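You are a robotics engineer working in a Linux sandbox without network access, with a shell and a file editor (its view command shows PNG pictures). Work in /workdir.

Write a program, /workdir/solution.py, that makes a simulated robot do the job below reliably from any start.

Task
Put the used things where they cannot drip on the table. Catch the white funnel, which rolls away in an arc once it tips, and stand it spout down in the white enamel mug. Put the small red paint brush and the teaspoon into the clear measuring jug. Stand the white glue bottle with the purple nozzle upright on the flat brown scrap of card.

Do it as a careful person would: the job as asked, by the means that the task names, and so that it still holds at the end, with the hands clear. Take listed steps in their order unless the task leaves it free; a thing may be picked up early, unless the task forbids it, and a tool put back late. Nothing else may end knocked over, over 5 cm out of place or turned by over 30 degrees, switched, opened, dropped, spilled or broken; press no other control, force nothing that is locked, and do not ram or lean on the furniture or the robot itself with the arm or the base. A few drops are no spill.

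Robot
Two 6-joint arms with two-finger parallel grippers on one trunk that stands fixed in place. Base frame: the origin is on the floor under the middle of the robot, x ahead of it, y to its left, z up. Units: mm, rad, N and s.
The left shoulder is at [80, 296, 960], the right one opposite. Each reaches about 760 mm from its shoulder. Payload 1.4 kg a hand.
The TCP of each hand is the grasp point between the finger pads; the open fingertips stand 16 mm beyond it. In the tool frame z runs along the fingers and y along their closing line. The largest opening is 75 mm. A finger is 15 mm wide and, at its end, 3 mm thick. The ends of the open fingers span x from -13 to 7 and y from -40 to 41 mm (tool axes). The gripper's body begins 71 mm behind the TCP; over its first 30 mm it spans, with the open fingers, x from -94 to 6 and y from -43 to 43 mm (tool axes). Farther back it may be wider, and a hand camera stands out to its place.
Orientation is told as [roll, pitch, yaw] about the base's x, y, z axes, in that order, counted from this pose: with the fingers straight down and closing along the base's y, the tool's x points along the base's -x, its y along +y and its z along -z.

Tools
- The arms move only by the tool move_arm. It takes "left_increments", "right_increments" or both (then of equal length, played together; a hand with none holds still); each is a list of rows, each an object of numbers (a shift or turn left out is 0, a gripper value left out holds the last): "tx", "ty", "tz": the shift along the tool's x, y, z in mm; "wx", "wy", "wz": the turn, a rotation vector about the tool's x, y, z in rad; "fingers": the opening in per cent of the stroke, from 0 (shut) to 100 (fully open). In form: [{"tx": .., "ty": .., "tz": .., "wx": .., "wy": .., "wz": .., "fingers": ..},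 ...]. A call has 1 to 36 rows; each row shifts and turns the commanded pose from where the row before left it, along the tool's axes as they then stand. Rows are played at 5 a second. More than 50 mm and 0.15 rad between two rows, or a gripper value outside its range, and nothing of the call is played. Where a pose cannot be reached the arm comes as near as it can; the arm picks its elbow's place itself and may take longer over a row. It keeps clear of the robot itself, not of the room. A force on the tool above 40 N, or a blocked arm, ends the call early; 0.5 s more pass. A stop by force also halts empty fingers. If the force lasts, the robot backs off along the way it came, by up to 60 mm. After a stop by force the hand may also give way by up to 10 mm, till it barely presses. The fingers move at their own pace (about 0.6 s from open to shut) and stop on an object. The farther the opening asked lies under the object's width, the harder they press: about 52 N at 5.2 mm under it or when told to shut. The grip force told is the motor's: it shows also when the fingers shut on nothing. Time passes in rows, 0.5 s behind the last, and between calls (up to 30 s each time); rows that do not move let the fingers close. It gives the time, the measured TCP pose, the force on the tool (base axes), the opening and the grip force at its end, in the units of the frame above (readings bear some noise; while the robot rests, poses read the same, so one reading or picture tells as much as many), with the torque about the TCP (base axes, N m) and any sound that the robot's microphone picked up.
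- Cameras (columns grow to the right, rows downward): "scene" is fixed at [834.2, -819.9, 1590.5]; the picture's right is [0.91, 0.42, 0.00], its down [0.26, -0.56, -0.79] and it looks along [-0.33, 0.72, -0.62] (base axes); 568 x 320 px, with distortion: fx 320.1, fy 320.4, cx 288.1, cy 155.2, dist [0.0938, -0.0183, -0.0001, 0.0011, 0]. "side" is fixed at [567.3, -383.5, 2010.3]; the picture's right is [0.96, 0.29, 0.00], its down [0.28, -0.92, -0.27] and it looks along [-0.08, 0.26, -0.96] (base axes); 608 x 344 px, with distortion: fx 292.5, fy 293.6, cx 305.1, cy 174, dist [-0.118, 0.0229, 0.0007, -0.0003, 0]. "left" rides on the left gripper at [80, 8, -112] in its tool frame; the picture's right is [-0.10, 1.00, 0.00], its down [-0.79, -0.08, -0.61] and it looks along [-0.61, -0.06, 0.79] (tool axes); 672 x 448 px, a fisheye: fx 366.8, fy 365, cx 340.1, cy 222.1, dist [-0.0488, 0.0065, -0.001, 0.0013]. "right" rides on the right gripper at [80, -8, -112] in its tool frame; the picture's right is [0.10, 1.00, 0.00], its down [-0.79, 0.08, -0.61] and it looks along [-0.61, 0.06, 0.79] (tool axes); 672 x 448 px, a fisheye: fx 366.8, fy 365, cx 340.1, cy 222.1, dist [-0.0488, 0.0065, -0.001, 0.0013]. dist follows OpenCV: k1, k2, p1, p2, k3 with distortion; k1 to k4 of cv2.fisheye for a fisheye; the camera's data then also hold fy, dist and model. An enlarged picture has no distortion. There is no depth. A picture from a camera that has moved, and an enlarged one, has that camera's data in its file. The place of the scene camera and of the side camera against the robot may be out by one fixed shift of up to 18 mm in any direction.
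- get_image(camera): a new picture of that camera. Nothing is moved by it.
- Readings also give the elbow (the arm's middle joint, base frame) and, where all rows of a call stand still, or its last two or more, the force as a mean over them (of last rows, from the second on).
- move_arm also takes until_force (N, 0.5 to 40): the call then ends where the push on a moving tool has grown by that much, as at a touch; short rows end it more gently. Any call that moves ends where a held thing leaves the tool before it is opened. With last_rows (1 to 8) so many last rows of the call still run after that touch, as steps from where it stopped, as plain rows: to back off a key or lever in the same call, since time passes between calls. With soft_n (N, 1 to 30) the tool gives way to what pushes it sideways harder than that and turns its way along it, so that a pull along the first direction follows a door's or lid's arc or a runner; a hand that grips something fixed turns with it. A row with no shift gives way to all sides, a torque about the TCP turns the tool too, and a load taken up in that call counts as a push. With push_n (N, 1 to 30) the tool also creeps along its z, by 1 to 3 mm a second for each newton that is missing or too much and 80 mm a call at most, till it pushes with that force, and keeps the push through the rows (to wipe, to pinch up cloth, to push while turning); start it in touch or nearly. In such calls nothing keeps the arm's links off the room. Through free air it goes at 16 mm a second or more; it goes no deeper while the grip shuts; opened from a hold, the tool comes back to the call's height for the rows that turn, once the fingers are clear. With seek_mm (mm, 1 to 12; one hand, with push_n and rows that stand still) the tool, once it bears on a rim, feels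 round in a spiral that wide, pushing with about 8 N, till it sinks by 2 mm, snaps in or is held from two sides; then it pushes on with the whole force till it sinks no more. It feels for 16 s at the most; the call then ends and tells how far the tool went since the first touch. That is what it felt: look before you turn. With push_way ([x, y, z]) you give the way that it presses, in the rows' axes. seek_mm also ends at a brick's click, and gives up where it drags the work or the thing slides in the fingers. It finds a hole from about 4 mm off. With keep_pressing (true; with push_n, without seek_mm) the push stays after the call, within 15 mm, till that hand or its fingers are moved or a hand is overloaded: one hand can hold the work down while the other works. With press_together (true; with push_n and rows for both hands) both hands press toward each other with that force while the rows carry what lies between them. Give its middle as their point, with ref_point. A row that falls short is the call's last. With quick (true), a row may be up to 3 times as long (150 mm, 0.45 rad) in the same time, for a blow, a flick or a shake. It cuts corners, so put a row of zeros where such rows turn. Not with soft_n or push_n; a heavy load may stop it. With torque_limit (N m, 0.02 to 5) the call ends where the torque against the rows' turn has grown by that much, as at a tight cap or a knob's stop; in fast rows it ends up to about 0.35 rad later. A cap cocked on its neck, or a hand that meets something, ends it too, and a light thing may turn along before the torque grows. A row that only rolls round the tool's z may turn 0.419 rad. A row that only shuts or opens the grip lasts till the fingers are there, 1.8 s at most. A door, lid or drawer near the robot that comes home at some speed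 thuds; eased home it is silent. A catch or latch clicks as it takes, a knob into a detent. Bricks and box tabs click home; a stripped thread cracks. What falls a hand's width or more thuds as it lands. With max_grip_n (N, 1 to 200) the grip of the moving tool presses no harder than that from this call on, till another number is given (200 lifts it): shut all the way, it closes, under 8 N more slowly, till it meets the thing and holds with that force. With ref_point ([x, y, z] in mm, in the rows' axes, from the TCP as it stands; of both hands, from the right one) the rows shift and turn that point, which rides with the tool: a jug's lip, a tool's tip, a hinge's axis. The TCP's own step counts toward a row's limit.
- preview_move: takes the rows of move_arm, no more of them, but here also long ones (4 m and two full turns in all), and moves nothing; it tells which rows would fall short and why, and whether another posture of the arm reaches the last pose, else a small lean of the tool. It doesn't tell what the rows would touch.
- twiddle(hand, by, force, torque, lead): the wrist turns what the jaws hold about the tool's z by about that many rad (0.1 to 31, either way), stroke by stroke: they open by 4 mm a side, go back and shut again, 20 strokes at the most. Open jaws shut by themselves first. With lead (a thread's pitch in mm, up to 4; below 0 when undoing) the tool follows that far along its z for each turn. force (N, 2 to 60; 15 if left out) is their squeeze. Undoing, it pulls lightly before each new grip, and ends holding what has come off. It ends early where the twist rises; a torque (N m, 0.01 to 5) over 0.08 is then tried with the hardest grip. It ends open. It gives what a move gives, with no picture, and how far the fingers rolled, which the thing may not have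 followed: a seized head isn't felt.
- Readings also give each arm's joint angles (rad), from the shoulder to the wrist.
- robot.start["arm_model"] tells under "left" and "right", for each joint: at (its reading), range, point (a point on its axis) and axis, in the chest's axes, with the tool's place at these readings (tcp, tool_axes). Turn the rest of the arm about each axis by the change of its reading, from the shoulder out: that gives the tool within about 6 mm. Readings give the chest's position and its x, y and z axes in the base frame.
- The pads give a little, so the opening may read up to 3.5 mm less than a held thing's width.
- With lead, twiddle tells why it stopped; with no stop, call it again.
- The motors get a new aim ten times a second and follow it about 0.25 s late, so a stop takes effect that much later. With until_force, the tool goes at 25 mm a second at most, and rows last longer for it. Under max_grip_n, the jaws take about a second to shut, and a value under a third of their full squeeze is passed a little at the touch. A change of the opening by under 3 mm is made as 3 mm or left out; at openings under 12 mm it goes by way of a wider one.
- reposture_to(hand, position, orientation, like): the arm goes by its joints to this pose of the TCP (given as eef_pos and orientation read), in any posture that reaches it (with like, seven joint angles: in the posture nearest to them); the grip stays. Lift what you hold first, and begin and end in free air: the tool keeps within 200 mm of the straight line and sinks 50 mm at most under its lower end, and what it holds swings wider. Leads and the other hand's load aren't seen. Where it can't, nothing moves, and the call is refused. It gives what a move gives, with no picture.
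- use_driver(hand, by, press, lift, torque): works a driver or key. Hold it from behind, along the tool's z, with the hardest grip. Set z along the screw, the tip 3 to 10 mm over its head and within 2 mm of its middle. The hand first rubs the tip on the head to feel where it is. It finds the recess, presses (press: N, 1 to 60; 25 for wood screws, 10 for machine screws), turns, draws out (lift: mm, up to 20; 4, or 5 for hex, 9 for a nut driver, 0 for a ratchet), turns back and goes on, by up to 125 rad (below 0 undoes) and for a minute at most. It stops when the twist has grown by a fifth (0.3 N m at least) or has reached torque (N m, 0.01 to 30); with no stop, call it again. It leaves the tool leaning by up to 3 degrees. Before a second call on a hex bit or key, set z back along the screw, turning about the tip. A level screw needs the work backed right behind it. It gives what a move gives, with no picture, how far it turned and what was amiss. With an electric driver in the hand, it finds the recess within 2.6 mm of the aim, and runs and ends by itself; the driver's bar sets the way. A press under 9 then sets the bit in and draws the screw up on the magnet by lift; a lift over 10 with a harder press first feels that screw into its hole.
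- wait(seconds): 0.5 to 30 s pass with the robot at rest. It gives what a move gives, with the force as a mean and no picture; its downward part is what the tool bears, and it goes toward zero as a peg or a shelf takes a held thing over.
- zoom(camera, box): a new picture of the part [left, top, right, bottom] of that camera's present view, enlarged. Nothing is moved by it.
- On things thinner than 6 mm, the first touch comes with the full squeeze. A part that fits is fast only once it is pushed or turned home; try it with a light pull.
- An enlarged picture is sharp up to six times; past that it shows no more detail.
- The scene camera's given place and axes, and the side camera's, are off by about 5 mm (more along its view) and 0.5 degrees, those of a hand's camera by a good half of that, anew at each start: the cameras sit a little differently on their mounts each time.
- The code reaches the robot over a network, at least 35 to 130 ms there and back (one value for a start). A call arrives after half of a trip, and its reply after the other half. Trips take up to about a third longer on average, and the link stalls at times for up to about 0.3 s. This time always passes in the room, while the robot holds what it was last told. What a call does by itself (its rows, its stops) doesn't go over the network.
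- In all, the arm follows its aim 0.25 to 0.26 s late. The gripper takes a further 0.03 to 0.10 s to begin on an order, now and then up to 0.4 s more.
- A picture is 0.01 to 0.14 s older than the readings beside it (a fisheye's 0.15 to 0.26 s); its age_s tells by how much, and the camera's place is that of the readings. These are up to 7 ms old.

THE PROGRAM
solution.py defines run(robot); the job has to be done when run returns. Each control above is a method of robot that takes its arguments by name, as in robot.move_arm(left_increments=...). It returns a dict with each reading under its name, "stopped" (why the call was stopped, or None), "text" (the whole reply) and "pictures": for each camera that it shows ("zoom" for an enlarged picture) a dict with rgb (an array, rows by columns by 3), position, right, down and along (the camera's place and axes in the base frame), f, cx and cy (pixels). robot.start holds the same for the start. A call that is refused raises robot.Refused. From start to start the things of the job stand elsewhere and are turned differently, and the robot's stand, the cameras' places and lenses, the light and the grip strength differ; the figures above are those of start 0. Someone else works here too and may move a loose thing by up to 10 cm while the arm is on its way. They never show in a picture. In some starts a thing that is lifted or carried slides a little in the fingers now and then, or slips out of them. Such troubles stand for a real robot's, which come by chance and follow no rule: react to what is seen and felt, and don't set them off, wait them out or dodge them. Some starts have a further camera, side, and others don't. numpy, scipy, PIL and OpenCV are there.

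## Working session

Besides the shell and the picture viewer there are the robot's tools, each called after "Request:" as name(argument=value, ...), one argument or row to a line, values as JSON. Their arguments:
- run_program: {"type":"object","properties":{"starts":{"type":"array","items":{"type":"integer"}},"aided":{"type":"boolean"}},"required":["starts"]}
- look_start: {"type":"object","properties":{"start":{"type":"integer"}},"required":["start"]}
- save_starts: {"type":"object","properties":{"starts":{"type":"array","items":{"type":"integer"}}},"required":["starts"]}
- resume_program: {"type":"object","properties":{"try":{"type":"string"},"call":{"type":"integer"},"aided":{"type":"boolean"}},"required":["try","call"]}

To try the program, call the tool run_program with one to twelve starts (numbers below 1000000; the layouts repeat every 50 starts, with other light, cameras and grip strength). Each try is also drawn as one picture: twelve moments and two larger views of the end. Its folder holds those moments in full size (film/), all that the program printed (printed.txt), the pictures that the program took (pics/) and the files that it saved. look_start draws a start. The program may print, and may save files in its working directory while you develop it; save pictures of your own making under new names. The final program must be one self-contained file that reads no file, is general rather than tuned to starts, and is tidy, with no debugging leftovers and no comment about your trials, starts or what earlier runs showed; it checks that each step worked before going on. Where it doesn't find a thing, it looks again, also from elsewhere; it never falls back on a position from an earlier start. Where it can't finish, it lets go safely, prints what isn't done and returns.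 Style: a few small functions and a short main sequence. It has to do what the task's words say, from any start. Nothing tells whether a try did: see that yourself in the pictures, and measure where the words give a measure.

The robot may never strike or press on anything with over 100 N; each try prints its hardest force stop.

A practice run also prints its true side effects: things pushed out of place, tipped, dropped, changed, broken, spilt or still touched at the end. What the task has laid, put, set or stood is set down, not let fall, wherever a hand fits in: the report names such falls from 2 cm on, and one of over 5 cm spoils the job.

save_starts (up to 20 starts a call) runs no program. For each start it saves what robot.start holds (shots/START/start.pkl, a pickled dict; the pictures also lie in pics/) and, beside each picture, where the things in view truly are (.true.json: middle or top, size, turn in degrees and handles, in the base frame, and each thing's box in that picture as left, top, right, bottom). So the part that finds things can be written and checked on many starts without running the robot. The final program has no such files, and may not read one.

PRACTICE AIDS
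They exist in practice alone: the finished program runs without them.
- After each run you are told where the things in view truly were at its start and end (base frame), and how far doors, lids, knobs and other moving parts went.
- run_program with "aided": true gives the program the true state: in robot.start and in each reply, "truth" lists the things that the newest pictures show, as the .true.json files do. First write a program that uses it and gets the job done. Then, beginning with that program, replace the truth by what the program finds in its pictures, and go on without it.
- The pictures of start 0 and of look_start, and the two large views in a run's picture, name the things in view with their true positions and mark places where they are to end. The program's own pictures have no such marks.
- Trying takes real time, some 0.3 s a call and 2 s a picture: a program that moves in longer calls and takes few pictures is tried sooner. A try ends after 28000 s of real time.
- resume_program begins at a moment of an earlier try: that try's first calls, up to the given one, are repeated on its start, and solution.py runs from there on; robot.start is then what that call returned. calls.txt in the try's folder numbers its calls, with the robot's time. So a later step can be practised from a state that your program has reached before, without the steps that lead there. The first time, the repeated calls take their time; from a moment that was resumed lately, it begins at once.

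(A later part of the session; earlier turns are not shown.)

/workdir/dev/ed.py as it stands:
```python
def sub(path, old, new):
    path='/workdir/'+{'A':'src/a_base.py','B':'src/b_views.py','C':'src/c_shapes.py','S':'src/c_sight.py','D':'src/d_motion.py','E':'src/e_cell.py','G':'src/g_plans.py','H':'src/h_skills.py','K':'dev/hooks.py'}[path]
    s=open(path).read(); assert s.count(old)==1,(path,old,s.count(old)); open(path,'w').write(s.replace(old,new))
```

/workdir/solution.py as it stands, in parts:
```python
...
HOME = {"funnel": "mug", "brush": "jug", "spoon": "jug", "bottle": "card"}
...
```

View /workdir/dev/my.png

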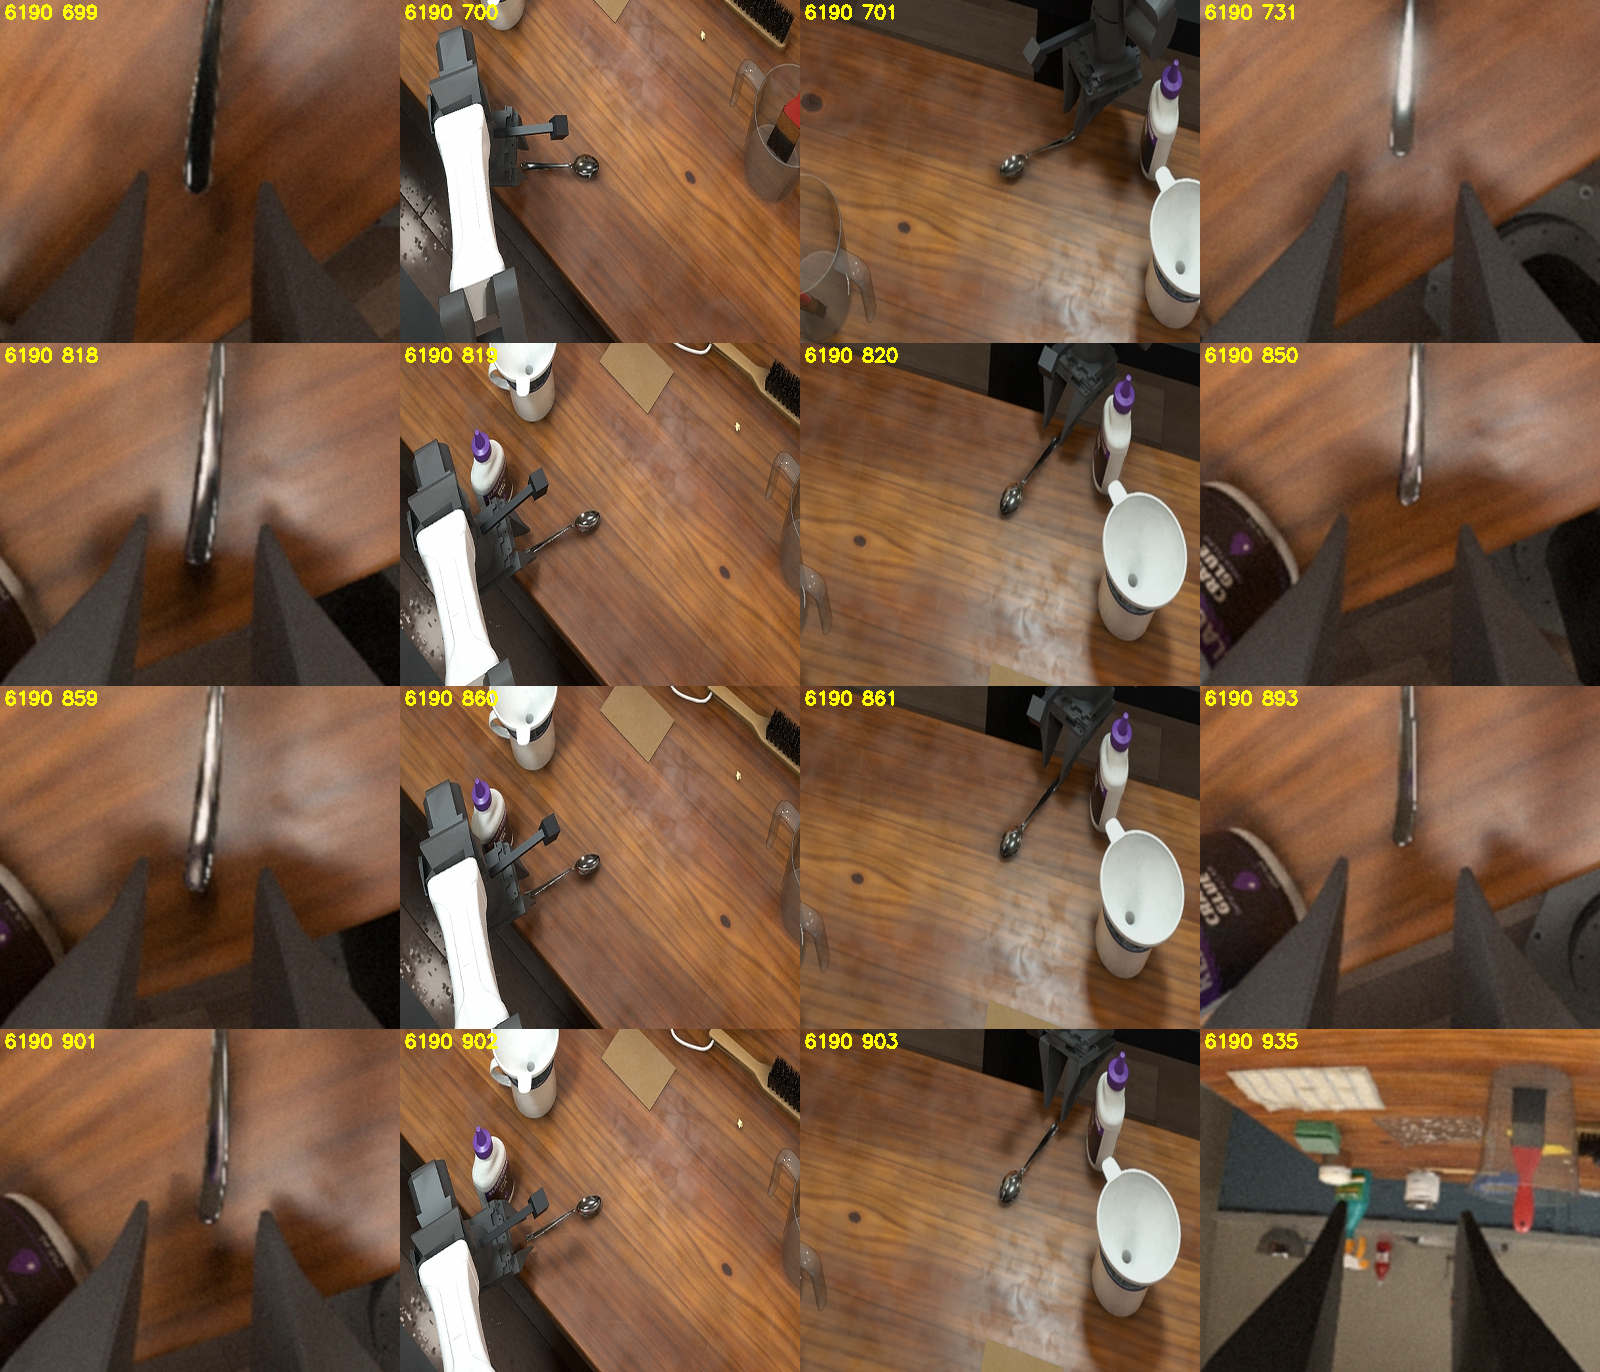

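```bash
cd /workdir/dev; cat x_spoon.py; grep -l push_n ../runs/*/solution.py | head -20; grep -l max_grip_n ../runs/*/solution.py | head -20
```

```text
_dump=lambda *a:None
def _tr(c):
    _TRUTH.clear(); c.robot.get_image(camera='scene'); t=_TRUTH.get('teaspoon')
    return t
def _run(robot):
    c=Cell(robot); c.raise_arms(); c.survey(); arm=c.arms['right']; rng=np.random.default_rng(int(c.things['spoon'][0,3]*10)); out=open('x.txt','w')
    for k in range(26):
        try:
            h=rng.choice([85,95,105,115,122]); lean=rng.choice([0.9,1.15,1.4,1.57,1.9]); side=rng.choice([0,0,0,0.3,-0.3]); flip=rng.choice([-1,1]); force=rng.choice([200,200,12])
            g=Family(by_handle,(h,h+.01),(side,side+.001),(lean,lean+.001),(flip,flip*1.01),opening=32,width=(-1,14))
            job=plan(c,arm,'spoon',g,handy('spoon',arm))
            if job.merit==-np.inf:
                g=Family(by_handle,(h,h+.01),(-.3,.3),(1,2.1),(-1,1),opening=32,width=(-1,14)); job=plan(c,arm,'spoon',g,handy('spoon',arm))
                if job.merit==-np.inf: continue
            t0=_tr(c); robot.move_arm(right_increments=[{'fingers':43}],max_grip_n=float(force))
            take(c,job); w=arm.width(); t1=_tr(c); T=arm.pose(); bias=(arm.command-read_pose(arm.reply,'right'))[:3,3]
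            tips=apply(T,vec([7,7,-8,-8],[6,-6,6,-6],16))[:,2]-TABLE
            arm.reach(LIFT@arm.pose()); 
            try: check_hold(c,arm,c.look(around(arm.pose())))
            except Trouble: pass
            t2=_tr(c); H=job.hold
            f=lambda t:'%d/%.0f'%(t['tilt'],t['foot_top_z'][0]-880) if t else '--'
            ok=t2 and t2['foot_top_z'][0]>890
            print('OK  ' if ok else 'MISS','h',h,'lean %.2f side %.2f'%(np.arccos(-H[2,2]),np.arctan2(-H[1,2],-H[0,2])),'wedge->bowl' if H[2,0]>0 else 'cam->bowl  ','F',force,'w %.1f %.1f'%(w,arm.width()),'tilt/low',f(t0),f(t1),f(t2),'tips',_fmt(tips),'lead',_fmt(bias),'m %.2f'%max([x.match for x in _FITS] or [0]),file=out,flush=True)
            if ok:
                job=plan(c,arm,'spoon',g,handy('spoon',arm))
                if job.merit>-np.inf:
                    c.travel(arm,inverse('right',job.above@job.hold)); tool=job.down@arm.hold; arm.reach(tool,60,4,1); c.things['spoon']=job.down
                else: arm.slide(arm.solve(inv(LIFT)@arm.pose()))
                let_go(arm)
                c.things['spoon']=on_table(*c.things['spoon'][:2,3],np.arctan2(*-c.things['spoon'][1::-1,2]))@shift(-70)@RESTS['spoon'][0][0]
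                c.locate('spoon',c.look(around(c.things['spoon'])))
            else:
                let_go(arm); c.park(arm); c.locate('spoon',c.look())
        except Trouble as e:
            print('trouble',e,file=out,flush=True)
            try:
                if arm.grip: let_go(arm)
                c.park(arm); c.locate('spoon',c.look())
            except Trouble as e: print('trouble2',e,file=out,flush=True)
../runs/010_start12/solution.py
../runs/010_start30/solution.py
../runs/011_start0/solution.py
../runs/011_start11/solution.py
../runs/011_start12/solution.py
../runs/011_start2/solution.py
../runs/011_start24/solution.py
../runs/011_start25/solution.py
../runs/011_start30/solution.py
../runs/011_start33/solution.py
../runs/011_start38/solution.py
../runs/011_start4/solution.py
../runs/011_start44/solution.py
../runs/011_start9/solution.py
../runs/012_start0/solution.py
../runs/013_start0/solution.py
../runs/013_start10/solution.py
../runs/013_start23/solution.py
../runs/013_start5/solution.py
../runs/015_start0/solution.py
```

```bash
cd /workdir/runs; for f in */x.txt; do echo $f; cut -c1-170 $f; done | head -90; grep -l push_n */solution.py | tail -2;  grep -l max_grip_n */solution.py | tail -3; grep -n -B3 -A6 push_n 011_start0/solution.py | head -40
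```

```text
015_start0/x.txt
015_start23/x.txt
MISS h 131 lean 2.10 side -0.23 cam->bowl   F 12 w 0.0 0.0 tilt/low 0/0 6/-2 5/-1 tips [2.0 4.5 9.7 12.3] lead [-5.7 -5.8 -15.8] m 0.59
MISS h 131 lean 2.10 side -0.23 cam->bowl   F 200 w 0.0 0.0 tilt/low 5/-1 13/-3 13/-3 tips [-0.0 2.5 7.9 10.5] lead [-3.1 -5.5 -15.4] m 0.64
015_start39/x.txt
OK   h 131 lean 1.00 side -0.10 wedge->bowl F 12 w 8.0 8.0 tilt/low 0/0 1/0 2/48 tips [2.6 1.5 10.7 9.6] lead [-2.6 3.1 -6.3] m 0.48
trouble the right arm stopped: stopped in row 14 (right hand): the held thing left the tool; the commanded pose is now the measured one
MISS h 131 lean 1.28 side -0.11 wedge->bowl F 200 w 0.0 0.0 tilt/low 18/-4 7/-2 0/0 tips [3.4 2.7 7.9 7.2] lead [-10.7 8.8 -20.3] m 0.43
015_start44/x.txt
OK   h 131 lean 1.26 side -0.11 wedge->bowl F 12 w 1.9 1.9 tilt/low 0/0 82/-11 82/43 tips [3.5 2.3 8.2 7.0] lead [-4.2 1.6 -10.2] m 0.34
MISS h 131 lean 1.19 side -0.17 wedge->bowl F 200 w 0.0 0.0 tilt/low 13/-3 8/-3 5/-1 tips [3.9 2.1 9.6 7.8] lead [-8.4 0.3 -17.3] m 0.41
OK   h 131 lean 1.12 side -0.14 wedge->bowl F 12 w 1.9 1.9 tilt/low 5/-1 82/-11 82/39 tips [2.6 1.3 9.3 8.0] lead [-9.0 0.5 -15.4] m 0.27
OK   h 131 lean 1.18 side -0.13 wedge->bowl F 12 w 1.9 1.9 tilt/low 13/-3 81/-10 81/40 tips [1.3 -0.2 6.9 5.4] lead [0.4 -1.7 -4.3] m 0.30
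MISS h 131 lean 2.10 side -0.23 cam->bowl   F 200 w 0.0 0.0 tilt/low 13/-3 6/-2 13/-3 tips [2.1 4.9 9.5 12.3] lead [-5.7 -1.8 -18.4] m 0.49
MISS h 131 lean 1.17 side -0.22 wedge->bowl F 200 w 0.0 0.0 tilt/low 13/-3 6/-2 3/-1 tips [3.7 1.1 9.4 6.8] lead [0.8 -4.3 -14.7] m 0.41
MISS h 131 lean 1.14 side -0.15 wedge->bowl F 200 w 0.0 0.0 tilt/low 3/-1 5/-1 5/-1 tips [4.2 2.4 10.5 8.7] lead [1.9 -0.8 -3.1] m 0.43
016_start0/x.txt
OK   h 95 lean 1.90 side 0.00 cam->bowl   F 200 w 6.6 6.6 tilt/low 0/0 1/0 2/48 tips [2.0 2.1 6.9 7.0] lead [-0.4 -0.3 -13.9] m 0.62
OK   h 122 lean 1.54 side -0.03 wedge->bowl F 200 w 8.1 8.1 tilt/low 0/0 0/0 4/43 tips [2.0 1.6 2.6 2.1] lead [2.0 -0.7 -3.4] m 0.68
OK   h 122 lean 1.47 side -0.05 wedge->bowl F 12 w 8.7 8.7 tilt/low 5/-1 4/-1 4/48 tips [2.2 2.0 3.7 3.4] lead [-0.3 -2.7 -16.0] m 0.67
trouble the right arm stopped: stopped in row 7 (right hand): the held thing left the tool; the commanded pose is now the measured one
OK   h 105 lean 1.57 side 0.00 wedge->bowl F 200 w 6.9 6.9 tilt/low 18/-4 15/-4 16/47 tips [1.6 1.6 1.7 1.7] lead [-1.1 -0.5 -8.4] m 0.68
trouble the right arm stopped: stopped in row 1 (right hand): the force on the tool passed its limit at 40 N (the readings are from after the stop); the commanded pose is
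OK   h 105 lean 1.46 side 0.04 wedge->bowl F 12 w 7.5 7.5 tilt/low 13/-3 12/-3 13/46 tips [2.0 2.1 3.5 3.7] lead [9.6 7.0 -14.9] m 0.61
OK   h 85 lean 1.52 side 0.04 wedge->bowl F 12 w 6.0 6.0 tilt/low 13/-3 13/-3 15/45 tips [1.9 2.4 2.6 3.1] lead [5.0 0.2 -7.7] m 0.69
MISS h 122 lean 1.15 side 0.30 cam->bowl   F 12 w 0.0 0.0 tilt/low 18/-4 2/-1 13/-3 tips [10.9 7.3 4.7 1.2] lead [0.0 -0.6 -13.2] m 0.52
MISS h 85 lean 1.62 side 0.03 wedge->bowl F 200 w 2.1 1.8 tilt/low 13/-3 87/-10 97/-7 tips [2.6 2.8 1.8 2.0] lead [3.8 0.2 -8.9] m 0.51
OK   h 85 lean 1.57 side 0.00 wedge->bowl F 200 w 5.7 5.7 tilt/low 18/-4 15/-4 15/46 tips [2.5 2.5 2.5 2.5] lead [4.0 -2.7 -1.7] m 0.62
trouble the right arm stopped: stopped in row 3 (right hand): the held thing left the tool; the commanded pose is now the measured one
OK   h 95 lean 1.15 side 0.00 cam->bowl   F 12 w 6.6 6.6 tilt/low 13/-3 13/-3 13/48 tips [8.6 8.6 2.3 2.4] lead [-0.0 -4.5 -13.8] m 0.66
OK   h 115 lean 1.90 side 0.00 cam->bowl   F 12 w 8.1 8.1 tilt/low 5/-1 0/0 0/50 tips [2.0 2.1 6.9 6.9] lead [0.2 0.5 -2.6] m 0.70
OK   h 85 lean 1.57 side 0.00 cam->bowl   F 200 w 6.6 6.6 tilt/low 5/-1 5/-1 5/46 tips [1.6 1.6 1.4 1.5] lead [-3.8 1.8 -11.8] m 0.65
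OK   h 115 lean 1.26 side 0.10 wedge->bowl F 12 w 7.5 7.5 tilt/low 0/0 10/-2 10/47 tips [2.0 2.9 6.4 7.4] lead [0.7 4.1 -10.5] m 0.53
OK   h 85 lean 0.90 side 0.30 wedge->bowl F 200 w 1.8 1.8 tilt/low 18/-4 73/-10 74/40 tips [2.8 6.6 11.6 15.4] lead [-2.7 -1.3 -11.3] m 0.35
OK   h 105 lean 1.90 side 0.30 wedge->bowl F 12 w 1.8 1.8 tilt/low 13/-3 69/-10 70/35 tips [7.6 11.9 2.6 6.9] lead [-10.6 -3.1 -21.3] m 0.38
OK   h 122 lean 1.57 side 0.00 wedge->bowl F 12 w 8.1 8.1 tilt/low 18/-4 18/-4 19/44 tips [2.8 2.8 2.7 2.7] lead [-0.8 -1.5 -14.9] m 0.49
trouble the right arm stopped: stopped in row 17 (right hand): the held thing left the tool; the commanded pose is now the measured one
OK   h 115 lean 1.48 side 0.04 wedge->bowl F 200 w 7.8 7.8 tilt/low 13/-3 1/0 1/49 tips [1.9 2.0 3.3 3.5] lead [-4.7 -7.4 -13.5] m 0.68
trouble the right arm stopped: stopped in row 7 (right hand): the held thing left the tool; the commanded pose is now the measured one
OK   h 115 lean 1.50 side -0.03 wedge->bowl F 200 w 7.8 1.5 tilt/low 13/-3 13/-4 87/17 tips [2.1 2.1 3.1 3.0] lead [-7.3 -2.2 -15.6] m 0.41
trouble the right arm stopped: stopped in row 3 (right hand): the held thing left the tool; the commanded pose is now the measured one
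OK   h 122 lean 1.52 side -0.04 wedge->bowl F 200 w 7.8 7.8 tilt/low 13/-3 13/-3 13/46 tips [1.9 1.9 2.6 2.6] lead [-9.5 4.6 -15.0] m 0.49
MISS h 115 lean 0.90 side 0.30 wedge->bowl F 12 w 0.0 0.0 tilt/low 13/-3 13/-3 13/-3 tips [0.8 4.4 9.8 13.4] lead [-3.9 0.6 -11.1] m 0.45
MISS h 105 lean 1.40 side 0.30 cam->bowl   F 200 w 0.0 0.0 tilt/low 13/-3 12/-3 13/-3 tips [8.6 4.6 6.1 2.0] lead [-7.2 0.7 -23.9] m 0.50
016_start23/x.txt
OK   h 115 lean 2.10 side -0.05 cam->bowl   F 12 w 7.6 7.6 tilt/low 0/0 0/0 1/48 tips [1.4 1.9 9.1 9.6] lead [-0.5 -0.6 -6.1] m 0.70
OK   h 95 lean 1.56 side -0.03 wedge->bowl F 200 w 6.3 6.3 tilt/low 5/-1 3/-1 4/51 tips [1.6 1.3 1.7 1.4] lead [0.9 -2.2 -6.4] m 0.70
OK   h 95 lean 1.90 side 0.00 cam->bowl   F 12 w 6.8 6.8 tilt/low 5/-1 2/0 1/50 tips [1.4 1.4 6.3 6.3] lead [0.4 0.4 -0.7] m 0.66
OK   h 115 lean 1.68 side -0.02 wedge->bowl F 200 w 7.5 7.5 tilt/low 0/0 2/-1 2/50 tips [3.6 3.3 1.8 1.6] lead [-5.1 1.3 -12.1] m 0.65
OK   h 115 lean 1.79 side -0.02 wedge->bowl F 12 w 7.6 7.6 tilt/low 5/-1 5/-1 6/49 tips [4.8 4.6 1.4 1.2] lead [2.5 -1.1 -12.5] m 0.63
OK   h 85 lean 1.40 side 0.00 cam->bowl   F 200 w 6.5 6.5 tilt/low 5/-1 5/-1 5/49 tips [4.3 4.3 1.7 1.7] lead [-1.0 -4.4 -7.0] m 0.65
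OK   h 105 lean 1.40 side 0.00 cam->bowl   F 200 w 7.0 7.0 tilt/low 5/-1 5/-1 6/45 tips [4.3 4.3 1.7 1.7] lead [1.0 1.5 -1.1] m 0.69
OK   h 122 lean 1.53 side -0.03 wedge->bowl F 200 w 7.8 7.8 tilt/low 5/-1 6/-2 5/50 tips [1.9 1.7 2.5 2.3] lead [3.8 2.0 -8.5] m 0.68
OK   h 95 lean 1.60 side -0.03 wedge->bowl F 200 w 6.1 6.1 tilt/low 13/-3 14/-3 14/45 tips [2.1 1.9 1.6 1.4] lead [-2.4 -0.1 -11.9] m 0.69
trouble the right arm stopped: stopped in row 7 (right hand): the held thing left the tool; the commanded pose is now the measured one
OK   h 122 lean 1.51 side -0.06 wedge->bowl F 12 w 8.2 8.2 tilt/low 18/-4 2/-1 1/51 tips [1.8 1.3 2.7 2.1] lead [2.4 1.3 -13.9] m 0.62
OK   h 85 lean 1.50 side -0.04 cam->bowl   F 200 w 6.1 6.1 tilt/low 0/0 11/-3 11/46 tips [2.8 3.0 1.7 1.9] lead [4.4 -0.2 -12.0] m 0.69
OK   h 95 lean 1.47 side -0.04 wedge->bowl F 200 w 6.3 6.3 tilt/low 18/-4 14/-3 14/50 tips [1.4 1.0 3.0 2.6] lead [1.7 2.3 -7.0] m 0.68
trouble the right arm stopped: stopped in row 1 (right hand): the force on the tool passed its limit at 40 N (the readings are from after the stop); the commanded pose is
OK   h 95 lean 1.90 side 0.00 wedge->bowl F 200 w 6.1 6.1 tilt/low 18/-4 19/-5 19/47 tips [5.8 5.8 0.9 0.8] lead [-2.7 5.0 -4.8] m 0.60
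OK   h 105 lean 1.57 side -0.30 cam->bowl   F 200 w 1.3 1.3 tilt/low 0/0 66/-10 67/39 tips [0.9 4.8 0.9 4.9] lead [-6.7 -0.8 -19.1] m 0.49
OK   h 115 lean 1.90 side -0.30 cam->bowl   F 12 w 1.9 1.9 tilt/low 13/-3 68/-10 68/40 tips [-0.2 3.7 4.5 8.3] lead [-7.0 0.5 -17.4] m 0.49
OK   h 85 lean 1.57 side -0.00 cam->bowl   F 200 w 6.1 6.1 tilt/low 13/-3 12/-3 12/48 tips [1.0 1.0 0.9 0.9] lead [-1.1 3.3 -5.4] m 0.67
OK   h 95 lean 1.90 side 0.00 wedge->bowl F 12 w 6.6 2.2 tilt/low 13/-3 19/-4 87/35 tips [7.1 7.1 2.1 2.1] lead [-4.5 4.1 -12.7] m 0.38
OK   h 115 lean 1.51 side 0.04 wedge->bowl F 200 w 7.8 7.8 tilt/low 13/-3 9/-2 8/47 tips [1.8 2.3 2.7 3.2] lead [0.8 4.1 -5.4] m 0.63
OK   h 115 lean 1.70 side 0.06 cam->bowl   F 200 w 7.9 7.9 tilt/low 13/-3 1/0 2/49 tips [2.3 1.7 4.0 3.5] lead [2.8 2.0 -12.0] m 0.73
trouble the right arm stopped: stopped in row 7 (right hand): the held thing left the tool; the commanded pose is now the measured one
OK   h 85 lean 1.57 side 0.30 cam->bowl   F 200 w 1.8 1.8 tilt/low 13/-3 73/-9 74/40 tips [4.1 0.2 4.0 0.2] lead [-6.5 0.7 -20.8] m 0.51
OK   h 105 lean 1.85 side 0.02 wedge->bowl F 12 w 7.6 1.3 tilt/low 18/-4 20/-5 93/35 tips [5.4 5.6 1.2 1.4] lead [-1.7 -1.2 -12.6] m 0.40
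OK   h 95 lean 1.49 side -0.03 wedge->bowl F 200 w 6.5 6.5 tilt/low 176/-3 178/-1 178/47 tips [1.1 0.9 2.1 1.9] lead [6.0 -1.8 -10.2] m 0.65
016_start39/x.txt
trouble the spoon has moved
trouble something is in the way of the right arm
OK   h 95 lean 1.41 side -0.04 wedge->bowl F 12 w 6.8 6.8 tilt/low 13/-3 1/0 2/47 tips [2.6 2.6 5.1 5.1] lead [-7.9 1.9 -18.5] m 0.68
OK   h 85 lean 1.15 side 0.00 wedge->bowl F 12 w 6.0 6.0 tilt/low 0/0 1/0 1/48 tips [2.4 2.4 8.5 8.5] lead [-0.8 -3.9 -14.2] m 0.66
OK   h 105 lean 1.46 side -0.04 wedge->bowl F 200 w 6.6 6.8 tilt/low 0/0 8/-2 8/46 tips [4.3 4.2 5.8 5.7] lead [6.2 -0.6 -21.7] m 0.66
trouble something is in the way of the right arm
OK   h 105 lean 1.90 side 0.00 cam->bowl   F 200 w 7.0 7.0 tilt/low 5/-1 0/0 1/47 tips [3.3 3.3 8.0 8.0] lead [-1.4 11.6 -18.1] m 0.60
OK   h 122 lean 1.90 side 0.00 cam->bowl   F 200 w 8.0 8.0 tilt/low 0/0 1/0 1/49 tips [3.2 3.2 8.0 8.0] lead [-4.5 -1.7 -18.9] m 0.65
trouble the right arm stopped: stopped in row 4 (right hand): the held thing left the tool; the commanded pose is now the measured one
OK   h 85 lean 1.40 side 0.00 wedge->bowl F 200 w 5.6 5.6 tilt/low 18/-4 15/-4 15/45 tips [3.5 3.5 5.9 5.9] lead [-0.0 -8.0 -21.1] m 0.69
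OK   h 105 lean 1.63 side 0.02 wedge->bowl F 200 w 7.0 7.0 tilt/low 18/-4 19/-5 20/44 tips [4.1 4.1 3.2 3.1] lead [4.0 -1.0 -11.6] m 0.60
OK   h 115 lean 1.64 side 0.02 wedge->bowl F 12 w 8.0 8.0 tilt/low 18/-4 18/-5 19/45 tips [3.9 3.9 2.8 2.8] lead [1.2 1.0 -16.6] m 0.51
OK   h 85 lean 1.59 side 0.03 cam->bowl   F 200 w 6.2 6.4 tilt/low 0/0 2/0 1/48 tips [3.5 3.5 3.7 3.7] lead [2.6 -2.2 -19.1] m 0.69
OK   h 115 lean 1.50 side 0.04 wedge->bowl F 200 w 7.6 7.6 tilt/low 0/0 20/-5 21/43 tips [1.9 2.0 3.0 3.1] lead [6.4 -1.1 -10.3] m 0.54
trouble something is in the way of the right arm
OK   h 122 lean 1.56 side 0.02 wedge->bowl F 200 w 7.6 7.6 tilt/low 18/-4 18/-4 19/45 tips [2.0 2.0 2.1 2.2] lead [2.5 -0.3 -13.9] m 0.44
OK   h 105 lean 1.57 side 0.00 cam->bowl   F 200 w 7.0 7.0 tilt/low 18/-4 17/-4 17/45 tips [3.3 3.2 3.2 3.1] lead [-0.8 -3.6 -20.1] m 0.68
MISS h 122 lean 1.15 side 0.30 wedge->bowl F 12 w 0.2 0.0 tilt/low 18/-4 5/-1 18/-4 tips [1.9 6.0 7.6 11.7] lead [-8.0 3.5 -26.3] m 0.35
OK   h 122 lean 1.63 side -0.02 wedge->bowl F 200 w 7.8 1.6 tilt/low 18/-4 19/-4 93/32 tips [4.7 4.6 3.8 3.7] lead [-9.1 -6.2 -19.0] m 0.46
016_start23/solution.py
016_start39/solution.py
016_start44/solution.py
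```

```bash
cd /workdir/dev; head -20 ../src/a_base.py; python - <<'E'
from ed import sub
sub('A','from collections import namedtuple','from collections import defaultdict, namedtuple')
sub('E','{}, {}, set(), {name: [] for name in HOME}','{}, {}, set(), defaultdict(list)')
sub('H','''            cell.things.pop(name, None)
''','''            cell.things.pop(name, None)
            cell.laid.pop(name, None)
''')
sub('H','[deliver] * 14','[deliver] * 24')
E
cd ..; ./build.sh final; diff solution.py /tmp/solution_068.py; python -m py_compile solution.py && echo ok
```

```text
"""Funnel into the mug, brush and teaspoon into the jug, glue bottle onto the card.

The wood grain of the table serves as a map on which the cameras and the arms'
joint offsets are calibrated. Things are found by matching their shapes in all
views, and every grip, path and release is planned clear of what was seen.
Poses are 4 x 4 matrices in the base frame; lengths are mm, angles rad.
"""
from collections import namedtuple
from itertools import product

import cv2
import numpy as np
from scipy.ndimage import gaussian_filter1d, minimum_filter1d
from scipy.optimize import least_squares
from scipy.spatial import cKDTree
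from scipy.spatial.transform import Rotation

TABLE = 880.0
AREA = (280, 900, -720, 640)  # x and y limits of the part of the table that is mapped
SIDE = {"left": 1, "right": -1}
8c8
< from collections import defaultdict, namedtuple
---
> from collections import namedtuple
863c863
<         self.things, self.first_seen, self.done, self.laid = {}, {}, set(), defaultdict(list)
---
>         self.things, self.first_seen, self.done, self.laid = {}, {}, set(), {name: [] for name in HOME}
1503d1502
<             cell.laid.pop(name, None)
1570c1569
<         for step in [deliver] * 24 + [give_up] * 2 + [put_down]:
---
>         for step in [deliver] * 14 + [give_up] * 2 + [put_down]:
ok
```

Request:
run_program(
  starts=[6191,6192,6193,6194,6195,6196],
)

```text
start 6191: the program ran to its end; ended at 678 s after 584 calls; force stops 0; side effects: none; picture: runs/072_start6191/film.png
truly, at the start (base frame, mm): funnel middle [602.0, 156.0, 942.0], turned -153.0 degrees; enamel mug middle [635.0, 372.0, 920.0], turned -132.0 degrees; paint brush middle [440.0, -249.0, 887.0], turned -105.0 degrees; measuring jug middle [682.0, -351.0, 952.0], turned -168.0 degrees; teaspoon middle [597.0, -50.0, 887.0], turned -144.0 degrees; glue bottle middle [432.0, 238.0, 967.0], turned 91.0 degrees; scrap card middle [729.0, 140.0, 881.0], turned -90.0 degrees; sanding block middle [480.0, -600.0, 895.0], turned -90.0 degrees
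truly, at the end (base frame, mm): funnel middle [638.0, 377.0, 946.0], turned -140.0 degrees; enamel mug middle [635.0, 372.0, 920.0], turned -132.0 degrees; paint brush middle [735.0, -351.0, 970.0], turned 166.0 degrees; measuring jug middle [682.0, -351.0, 952.0], turned -168.0 degrees; teaspoon middle [723.0, -339.0, 948.0], turned -158.0 degrees; glue bottle middle [730.0, 142.0, 970.0], turned 117.0 degrees; scrap card middle [729.0, 140.0, 881.0], turned -90.0 degrees; sanding block middle [480.0, -600.0, 895.0], turned -90.0 degrees
truly, parts that move: cooler latch turns from 0 (shut) to 90 (open) degrees: -0 at the start, -0 to -0 on the way, -0 at the end; tool case clasp turns from 0 (shut) to 75 (open) degrees: 0 at the start, 0 to 0 on the way, 0 at the end; plain end carrying handle turns from 0 (shut) to 168 (open) degrees: -0 at the start, -0 to -0 on the way, -0 at the end; cooler lid turns from 0 (shut) to 100 (open) degrees: -0 at the start, -0 to -0 on the way, -0 at the end; tool case lid turns from 0 (shut) to 105 (open) degrees: -0 at the start, -0 to -0 on the way, -0 at the end; drain end carrying handle turns from 0 (shut) to 168 (open) degrees: -0 at the start, -0 to -0 on the way, -0 at the end
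deliver spoon - the spoon is no longer held

start 6192: the program ran to its end; ended at 757 s after 706 calls; force stops 0; side effects: none; picture: runs/072_start6192/film.png
truly, at the start (base frame, mm): funnel middle [574.0, 51.0, 942.0], turned -12.0 degrees; enamel mug middle [574.0, 206.0, 920.0], turned 74.0 degrees; paint brush middle [440.0, -459.0, 887.0], turned -38.0 degrees; measuring jug middle [715.0, -397.0, 952.0], turned -127.0 degrees; teaspoon middle [511.0, -176.0, 887.0], turned -30.0 degrees; glue bottle middle [411.0, 308.0, 967.0], turned 136.0 degrees; scrap card middle [729.0, 40.0, 881.0], turned -90.0 degrees; sanding block middle [480.0, -700.0, 895.0], turned -90.0 degrees
truly, at the end (base frame, mm): funnel middle [577.0, 198.0, 946.0], turned 38.0 degrees; enamel mug middle [574.0, 206.0, 920.0], turned 74.0 degrees; paint brush middle [700.0, -383.0, 966.0], turned 1.0 degrees; measuring jug middle [715.0, -397.0, 952.0], turned -128.0 degrees; teaspoon middle [690.0, -388.0, 952.0], turned -2.0 degrees; glue bottle middle [721.0, 40.0, 970.0], turned 161.0 degrees; scrap card middle [729.0, 40.0, 881.0], turned -90.0 degrees
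truly, parts that move: cooler latch turns from 0 (shut) to 90 (open) degrees: -0 at the start, -0 to -0 on the way, -0 at the end; tool case clasp turns from 0 (shut) to 75 (open) degrees: 0 at the start, 0 to 0 on the way, 0 at the end; tool case lid turns from 0 (shut) to 105 (open) degrees: -0 at the start, -0 to -0 on the way, -0 at the end; plain end carrying handle turns from 0 (shut) to 168 (open) degrees: -0 at the start, -0 to -0 on the way, -0 at the end; cooler lid turns from 0 (shut) to 100 (open) degrees: -0 at the start, -0 to -0 on the way, -0 at the end; drain end carrying handle turns from 0 (shut) to 168 (open) degrees: -0 at the start, -0 to -0 on the way, -0 at the end
deliver spoon - the right arm stopped: stopped in row 12 (right hand): the held thing left the tool; the commanded pose is now the measured one

start 6193: the program ran to its end; ended at 652 s after 586 calls; force stops 0; side effects: none; picture: runs/072_start6193/film.png
truly, at the start (base frame, mm): funnel middle [509.0, 56.0, 942.0], turned 37.0 degrees; enamel mug middle [599.0, 295.0, 920.0], turned -123.0 degrees; paint brush middle [486.0, -394.0, 887.0], turned 38.0 degrees; measuring jug middle [671.0, -333.0, 952.0], turned -94.0 degrees; teaspoon middle [494.0, -59.0, 887.0], turned 0.0 degrees; glue bottle middle [474.0, 344.0, 967.0], turned -15.0 degrees; scrap card middle [729.0, 90.0, 881.0], turned -90.0 degrees; sanding block middle [480.0, -650.0, 895.0], turned -90.0 degrees
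truly, at the end (base frame, mm): funnel middle [612.0, 314.0, 946.0], turned 33.0 degrees; enamel mug middle [599.0, 295.0, 920.0], turned -124.0 degrees; paint brush middle [708.0, -315.0, 970.0], turned -179.0 degrees; measuring jug middle [671.0, -333.0, 952.0], turned -94.0 degrees; teaspoon middle [673.0, -329.0, 936.0], turned 165.0 degrees; glue bottle middle [729.0, 89.0, 970.0], turned -21.0 degrees; scrap card middle [729.0, 90.0, 881.0], turned -90.0 degrees
truly, parts that move: cooler latch turns from 0 (shut) to 90 (open) degrees: -0 at the start, -0 to -0 on the way, -0 at the end; tool case clasp turns from 0 (shut) to 75 (open) degrees: 0 at the start, 0 to 0 on the way, 0 at the end; plain end carrying handle turns from 0 (shut) to 168 (open) degrees: -0 at the start, -0 to -0 on the way, -0 at the end; tool case lid turns from 0 (shut) to 105 (open) degrees: -0 at the start, -0 to -0 on the way, -0 at the end; cooler lid turns from 0 (shut) to 100 (open) degrees: -0 at the start, -0 to -0 on the way, -0 at the end; drain end carrying handle turns from 0 (shut) to 168 (open) degrees: -0 at the start, -0 to -0 on the way, -0 at the end
deliver brush - the right arm stopped: stopped in row 7 (right hand): the held thing left the tool; the commanded pose is now the measured one

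start 6194: the program ran to its end; ended at 499 s after 452 calls; force stops 0; side effects: none; picture: runs/072_start6194/film.png
truly, at the start (base frame, mm): funnel middle [569.0, -155.0, 942.0], turned -1.0 degrees; enamel mug middle [621.0, 258.0, 920.0], turned -178.0 degrees; paint brush middle [412.0, -384.0, 887.0], turned -99.0 degrees; measuring jug middle [529.0, -444.0, 952.0], turned 91.0 degrees; teaspoon middle [408.0, -163.0, 887.0], turned 71.0 degrees; glue bottle middle [433.0, 141.0, 967.0], turned 15.0 degrees; scrap card middle [729.0, 40.0, 881.0], turned -90.0 degrees; sanding block middle [480.0, -700.0, 895.0], turned -90.0 degrees
truly, at the end (base frame, mm): funnel middle [642.0, 252.0, 946.0], turned -50.0 degrees; enamel mug middle [621.0, 258.0, 920.0], turned -178.0 degrees; paint brush middle [565.0, -461.0, 970.0], turned 178.0 degrees; measuring jug middle [529.0, -444.0, 952.0], turned 91.0 degrees; teaspoon middle [533.0, -464.0, 946.0], turned 179.0 degrees; glue bottle middle [725.0, 41.0, 970.0], turned -24.0 degrees; scrap card middle [729.0, 40.0, 881.0], turned -90.0 degrees
truly, parts that move: cooler latch turns from 0 (shut) to 90 (open) degrees: -0 at the start, -0 to -0 on the way, -0 at the end; tool case clasp turns from 0 (shut) to 75 (open) degrees: 0 at the start, 0 to 0 on the way, 0 at the end; tool case lid turns from 0 (shut) to 105 (open) degrees: -0 at the start, -0 to -0 on the way, -0 at the end; plain end carrying handle turns from 0 (shut) to 168 (open) degrees: -0 at the start, -0 to -0 on the way, -0 at the end; cooler lid turns from 0 (shut) to 100 (open) degrees: -0 at the start, -0 to -0 on the way, -0 at the end; drain end carrying handle turns from 0 (shut) to 168 (open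) degrees: -0 at the start, -0 to -0 on the way, -0 at the end
deliver brush - the brush has moved

start 6195: the program ran to its end; ended at 451 s after 443 calls; force stops 0; side effects: none; picture: runs/072_start6195/film.png
truly, at the start (base frame, mm): funnel middle [540.0, 2.0, 942.0], turned 173.0 degrees; enamel mug middle [590.0, 396.0, 920.0], turned -52.0 degrees; paint brush middle [434.0, -350.0, 887.0], turned -82.0 degrees; measuring jug middle [633.0, -250.0, 952.0], turned -14.0 degrees; teaspoon middle [391.0, 33.0, 887.0], turned 131.0 degrees; glue bottle middle [399.0, 191.0, 967.0], turned 69.0 degrees; scrap card middle [679.0, 140.0, 881.0], turned -90.0 degrees; sanding block middle [430.0, -600.0, 895.0], turned -90.0 degrees
truly, at the end (base frame, mm): funnel middle [574.0, 400.0, 946.0], turned -136.0 degrees; enamel mug middle [590.0, 396.0, 920.0], turned -52.0 degrees; paint brush middle [655.0, -250.0, 970.0], turned -177.0 degrees; measuring jug middle [634.0, -252.0, 952.0], turned -12.0 degrees; teaspoon middle [619.0, -240.0, 936.0], turned -158.0 degrees; glue bottle middle [678.0, 138.0, 970.0], turned 78.0 degrees; scrap card middle [679.0, 140.0, 881.0], turned -90.0 degrees; sanding block middle [430.0, -600.0, 895.0], turned -90.0 degrees
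truly, parts that move: cooler latch turns from 0 (shut) to 90 (open) degrees: -0 at the start, -0 to -0 on the way, -0 at the end; tool case clasp turns from 0 (shut) to 75 (open) degrees: 0 at the start, 0 to 0 on the way, 0 at the end; plain end carrying handle turns from 0 (shut) to 168 (open) degrees: -0 at the start, -0 to -0 on the way, -0 at the end; cooler lid turns from 0 (shut) to 100 (open) degrees: -0 at the start, -0 to -0 on the way, -0 at the end; tool case lid turns from 0 (shut) to 105 (open) degrees: -0 at the start, -0 to -0 on the way, -0 at the end; drain end carrying handle turns from 0 (shut) to 168 (open) degrees: -0 at the start, -0 to -0 on the way, -0 at the end

start 6196: the program ran to its end; ended at 765 s after 658 calls; force stops 0; side effects: none; picture: runs/072_start6196/film.png
truly, at the start (base frame, mm): funnel middle [553.0, -18.0, 942.0], turned -97.0 degrees; enamel mug middle [478.0, 292.0, 920.0], turned 101.0 degrees; paint brush middle [453.0, -351.0, 887.0], turned -93.0 degrees; measuring jug middle [646.0, -238.0, 952.0], turned 79.0 degrees; teaspoon middle [437.0, -193.0, 887.0], turned 11.0 degrees; glue bottle middle [464.0, 444.0, 967.0], turned 38.0 degrees; scrap card middle [729.0, 140.0, 881.0], turned -90.0 degrees; sanding block middle [480.0, -600.0, 895.0], turned -90.0 degrees
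truly, at the end (base frame, mm): funnel middle [475.0, 287.0, 946.0], turned 121.0 degrees; enamel mug middle [478.0, 292.0, 920.0], turned 101.0 degrees; paint brush middle [680.0, -253.0, 971.0], turned -180.0 degrees; measuring jug middle [646.0, -238.0, 952.0], turned 79.0 degrees; teaspoon middle [643.0, -242.0, 936.0], turned -160.0 degrees; glue bottle middle [727.0, 139.0, 970.0], turned 20.0 degrees; scrap card middle [729.0, 140.0, 881.0], turned -90.0 degrees; sanding block middle [480.0, -600.0, 895.0], turned -90.0 degrees
truly, parts that move: cooler latch turns from 0 (shut) to 90 (open) degrees: -0 at the start, -0 to -0 on the way, -0 at the end; tool case clasp turns from 0 (shut) to 75 (open) degrees: 0 at the start, 0 to 0 on the way, 0 at the end; plain end carrying handle turns from 0 (shut) to 168 (open) degrees: -0 at the start, -0 to -0 on the way, -0 at the end; cooler lid turns from 0 (shut) to 100 (open) degrees: -0 at the start, -0 to -0 on the way, -0 at the end; drain end carrying handle turns from 0 (shut) to 168 (open) degrees: -0 at the start, -0 to -0 on the way, -0 at the end
deliver brush - the brush has moved
deliver brush - the right arm stopped: stopped in row 7 (right hand): the held thing left the tool; the commanded pose is now the measured one
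deliver spoon - the right arm stopped: stopped in row 7 (right hand): the held thing left the tool; the commanded pose is now the measured one
```

```bash
cd /workdir; cp solution.py /tmp/solution_072.py; rm -rf /tmp/src_072; cp -r src /tmp/src_072; cd dev; export OMP_NUM_THREADS=1; cat ends.py; python ends.py 072; df -h /workdir | tail -1
```

```text
import sys,glob,cv2,numpy as np
T=[]
for d in sorted(sum((glob.glob('/workdir/runs/%s_start*'%r) for r in sys.argv[1:]),[])):
    im=cv2.imread(d+'/film.png')
    if im is None: continue
    p=sorted(f for f in glob.glob(d+'/film/*.png') if f.split('/')[-1][0].isdigit())
    im=cv2.imread(p[-1]) if p else im[380:570,960:]
    im=cv2.resize(im,(568,320),interpolation=cv2.INTER_CUBIC); cv2.putText(im,d.split('start')[-1],(6,40),0,0.8,(0,255,255),2); T.append(im)
while len(T)%3: T.append(T[0]*0)
cv2.imwrite('/workdir/dev/my.png',np.vstack([np.hstack(T[i:i+3]) for i in range(0,len(T),3)]))
/dev/vda        252G   22G   60G  27% /
```

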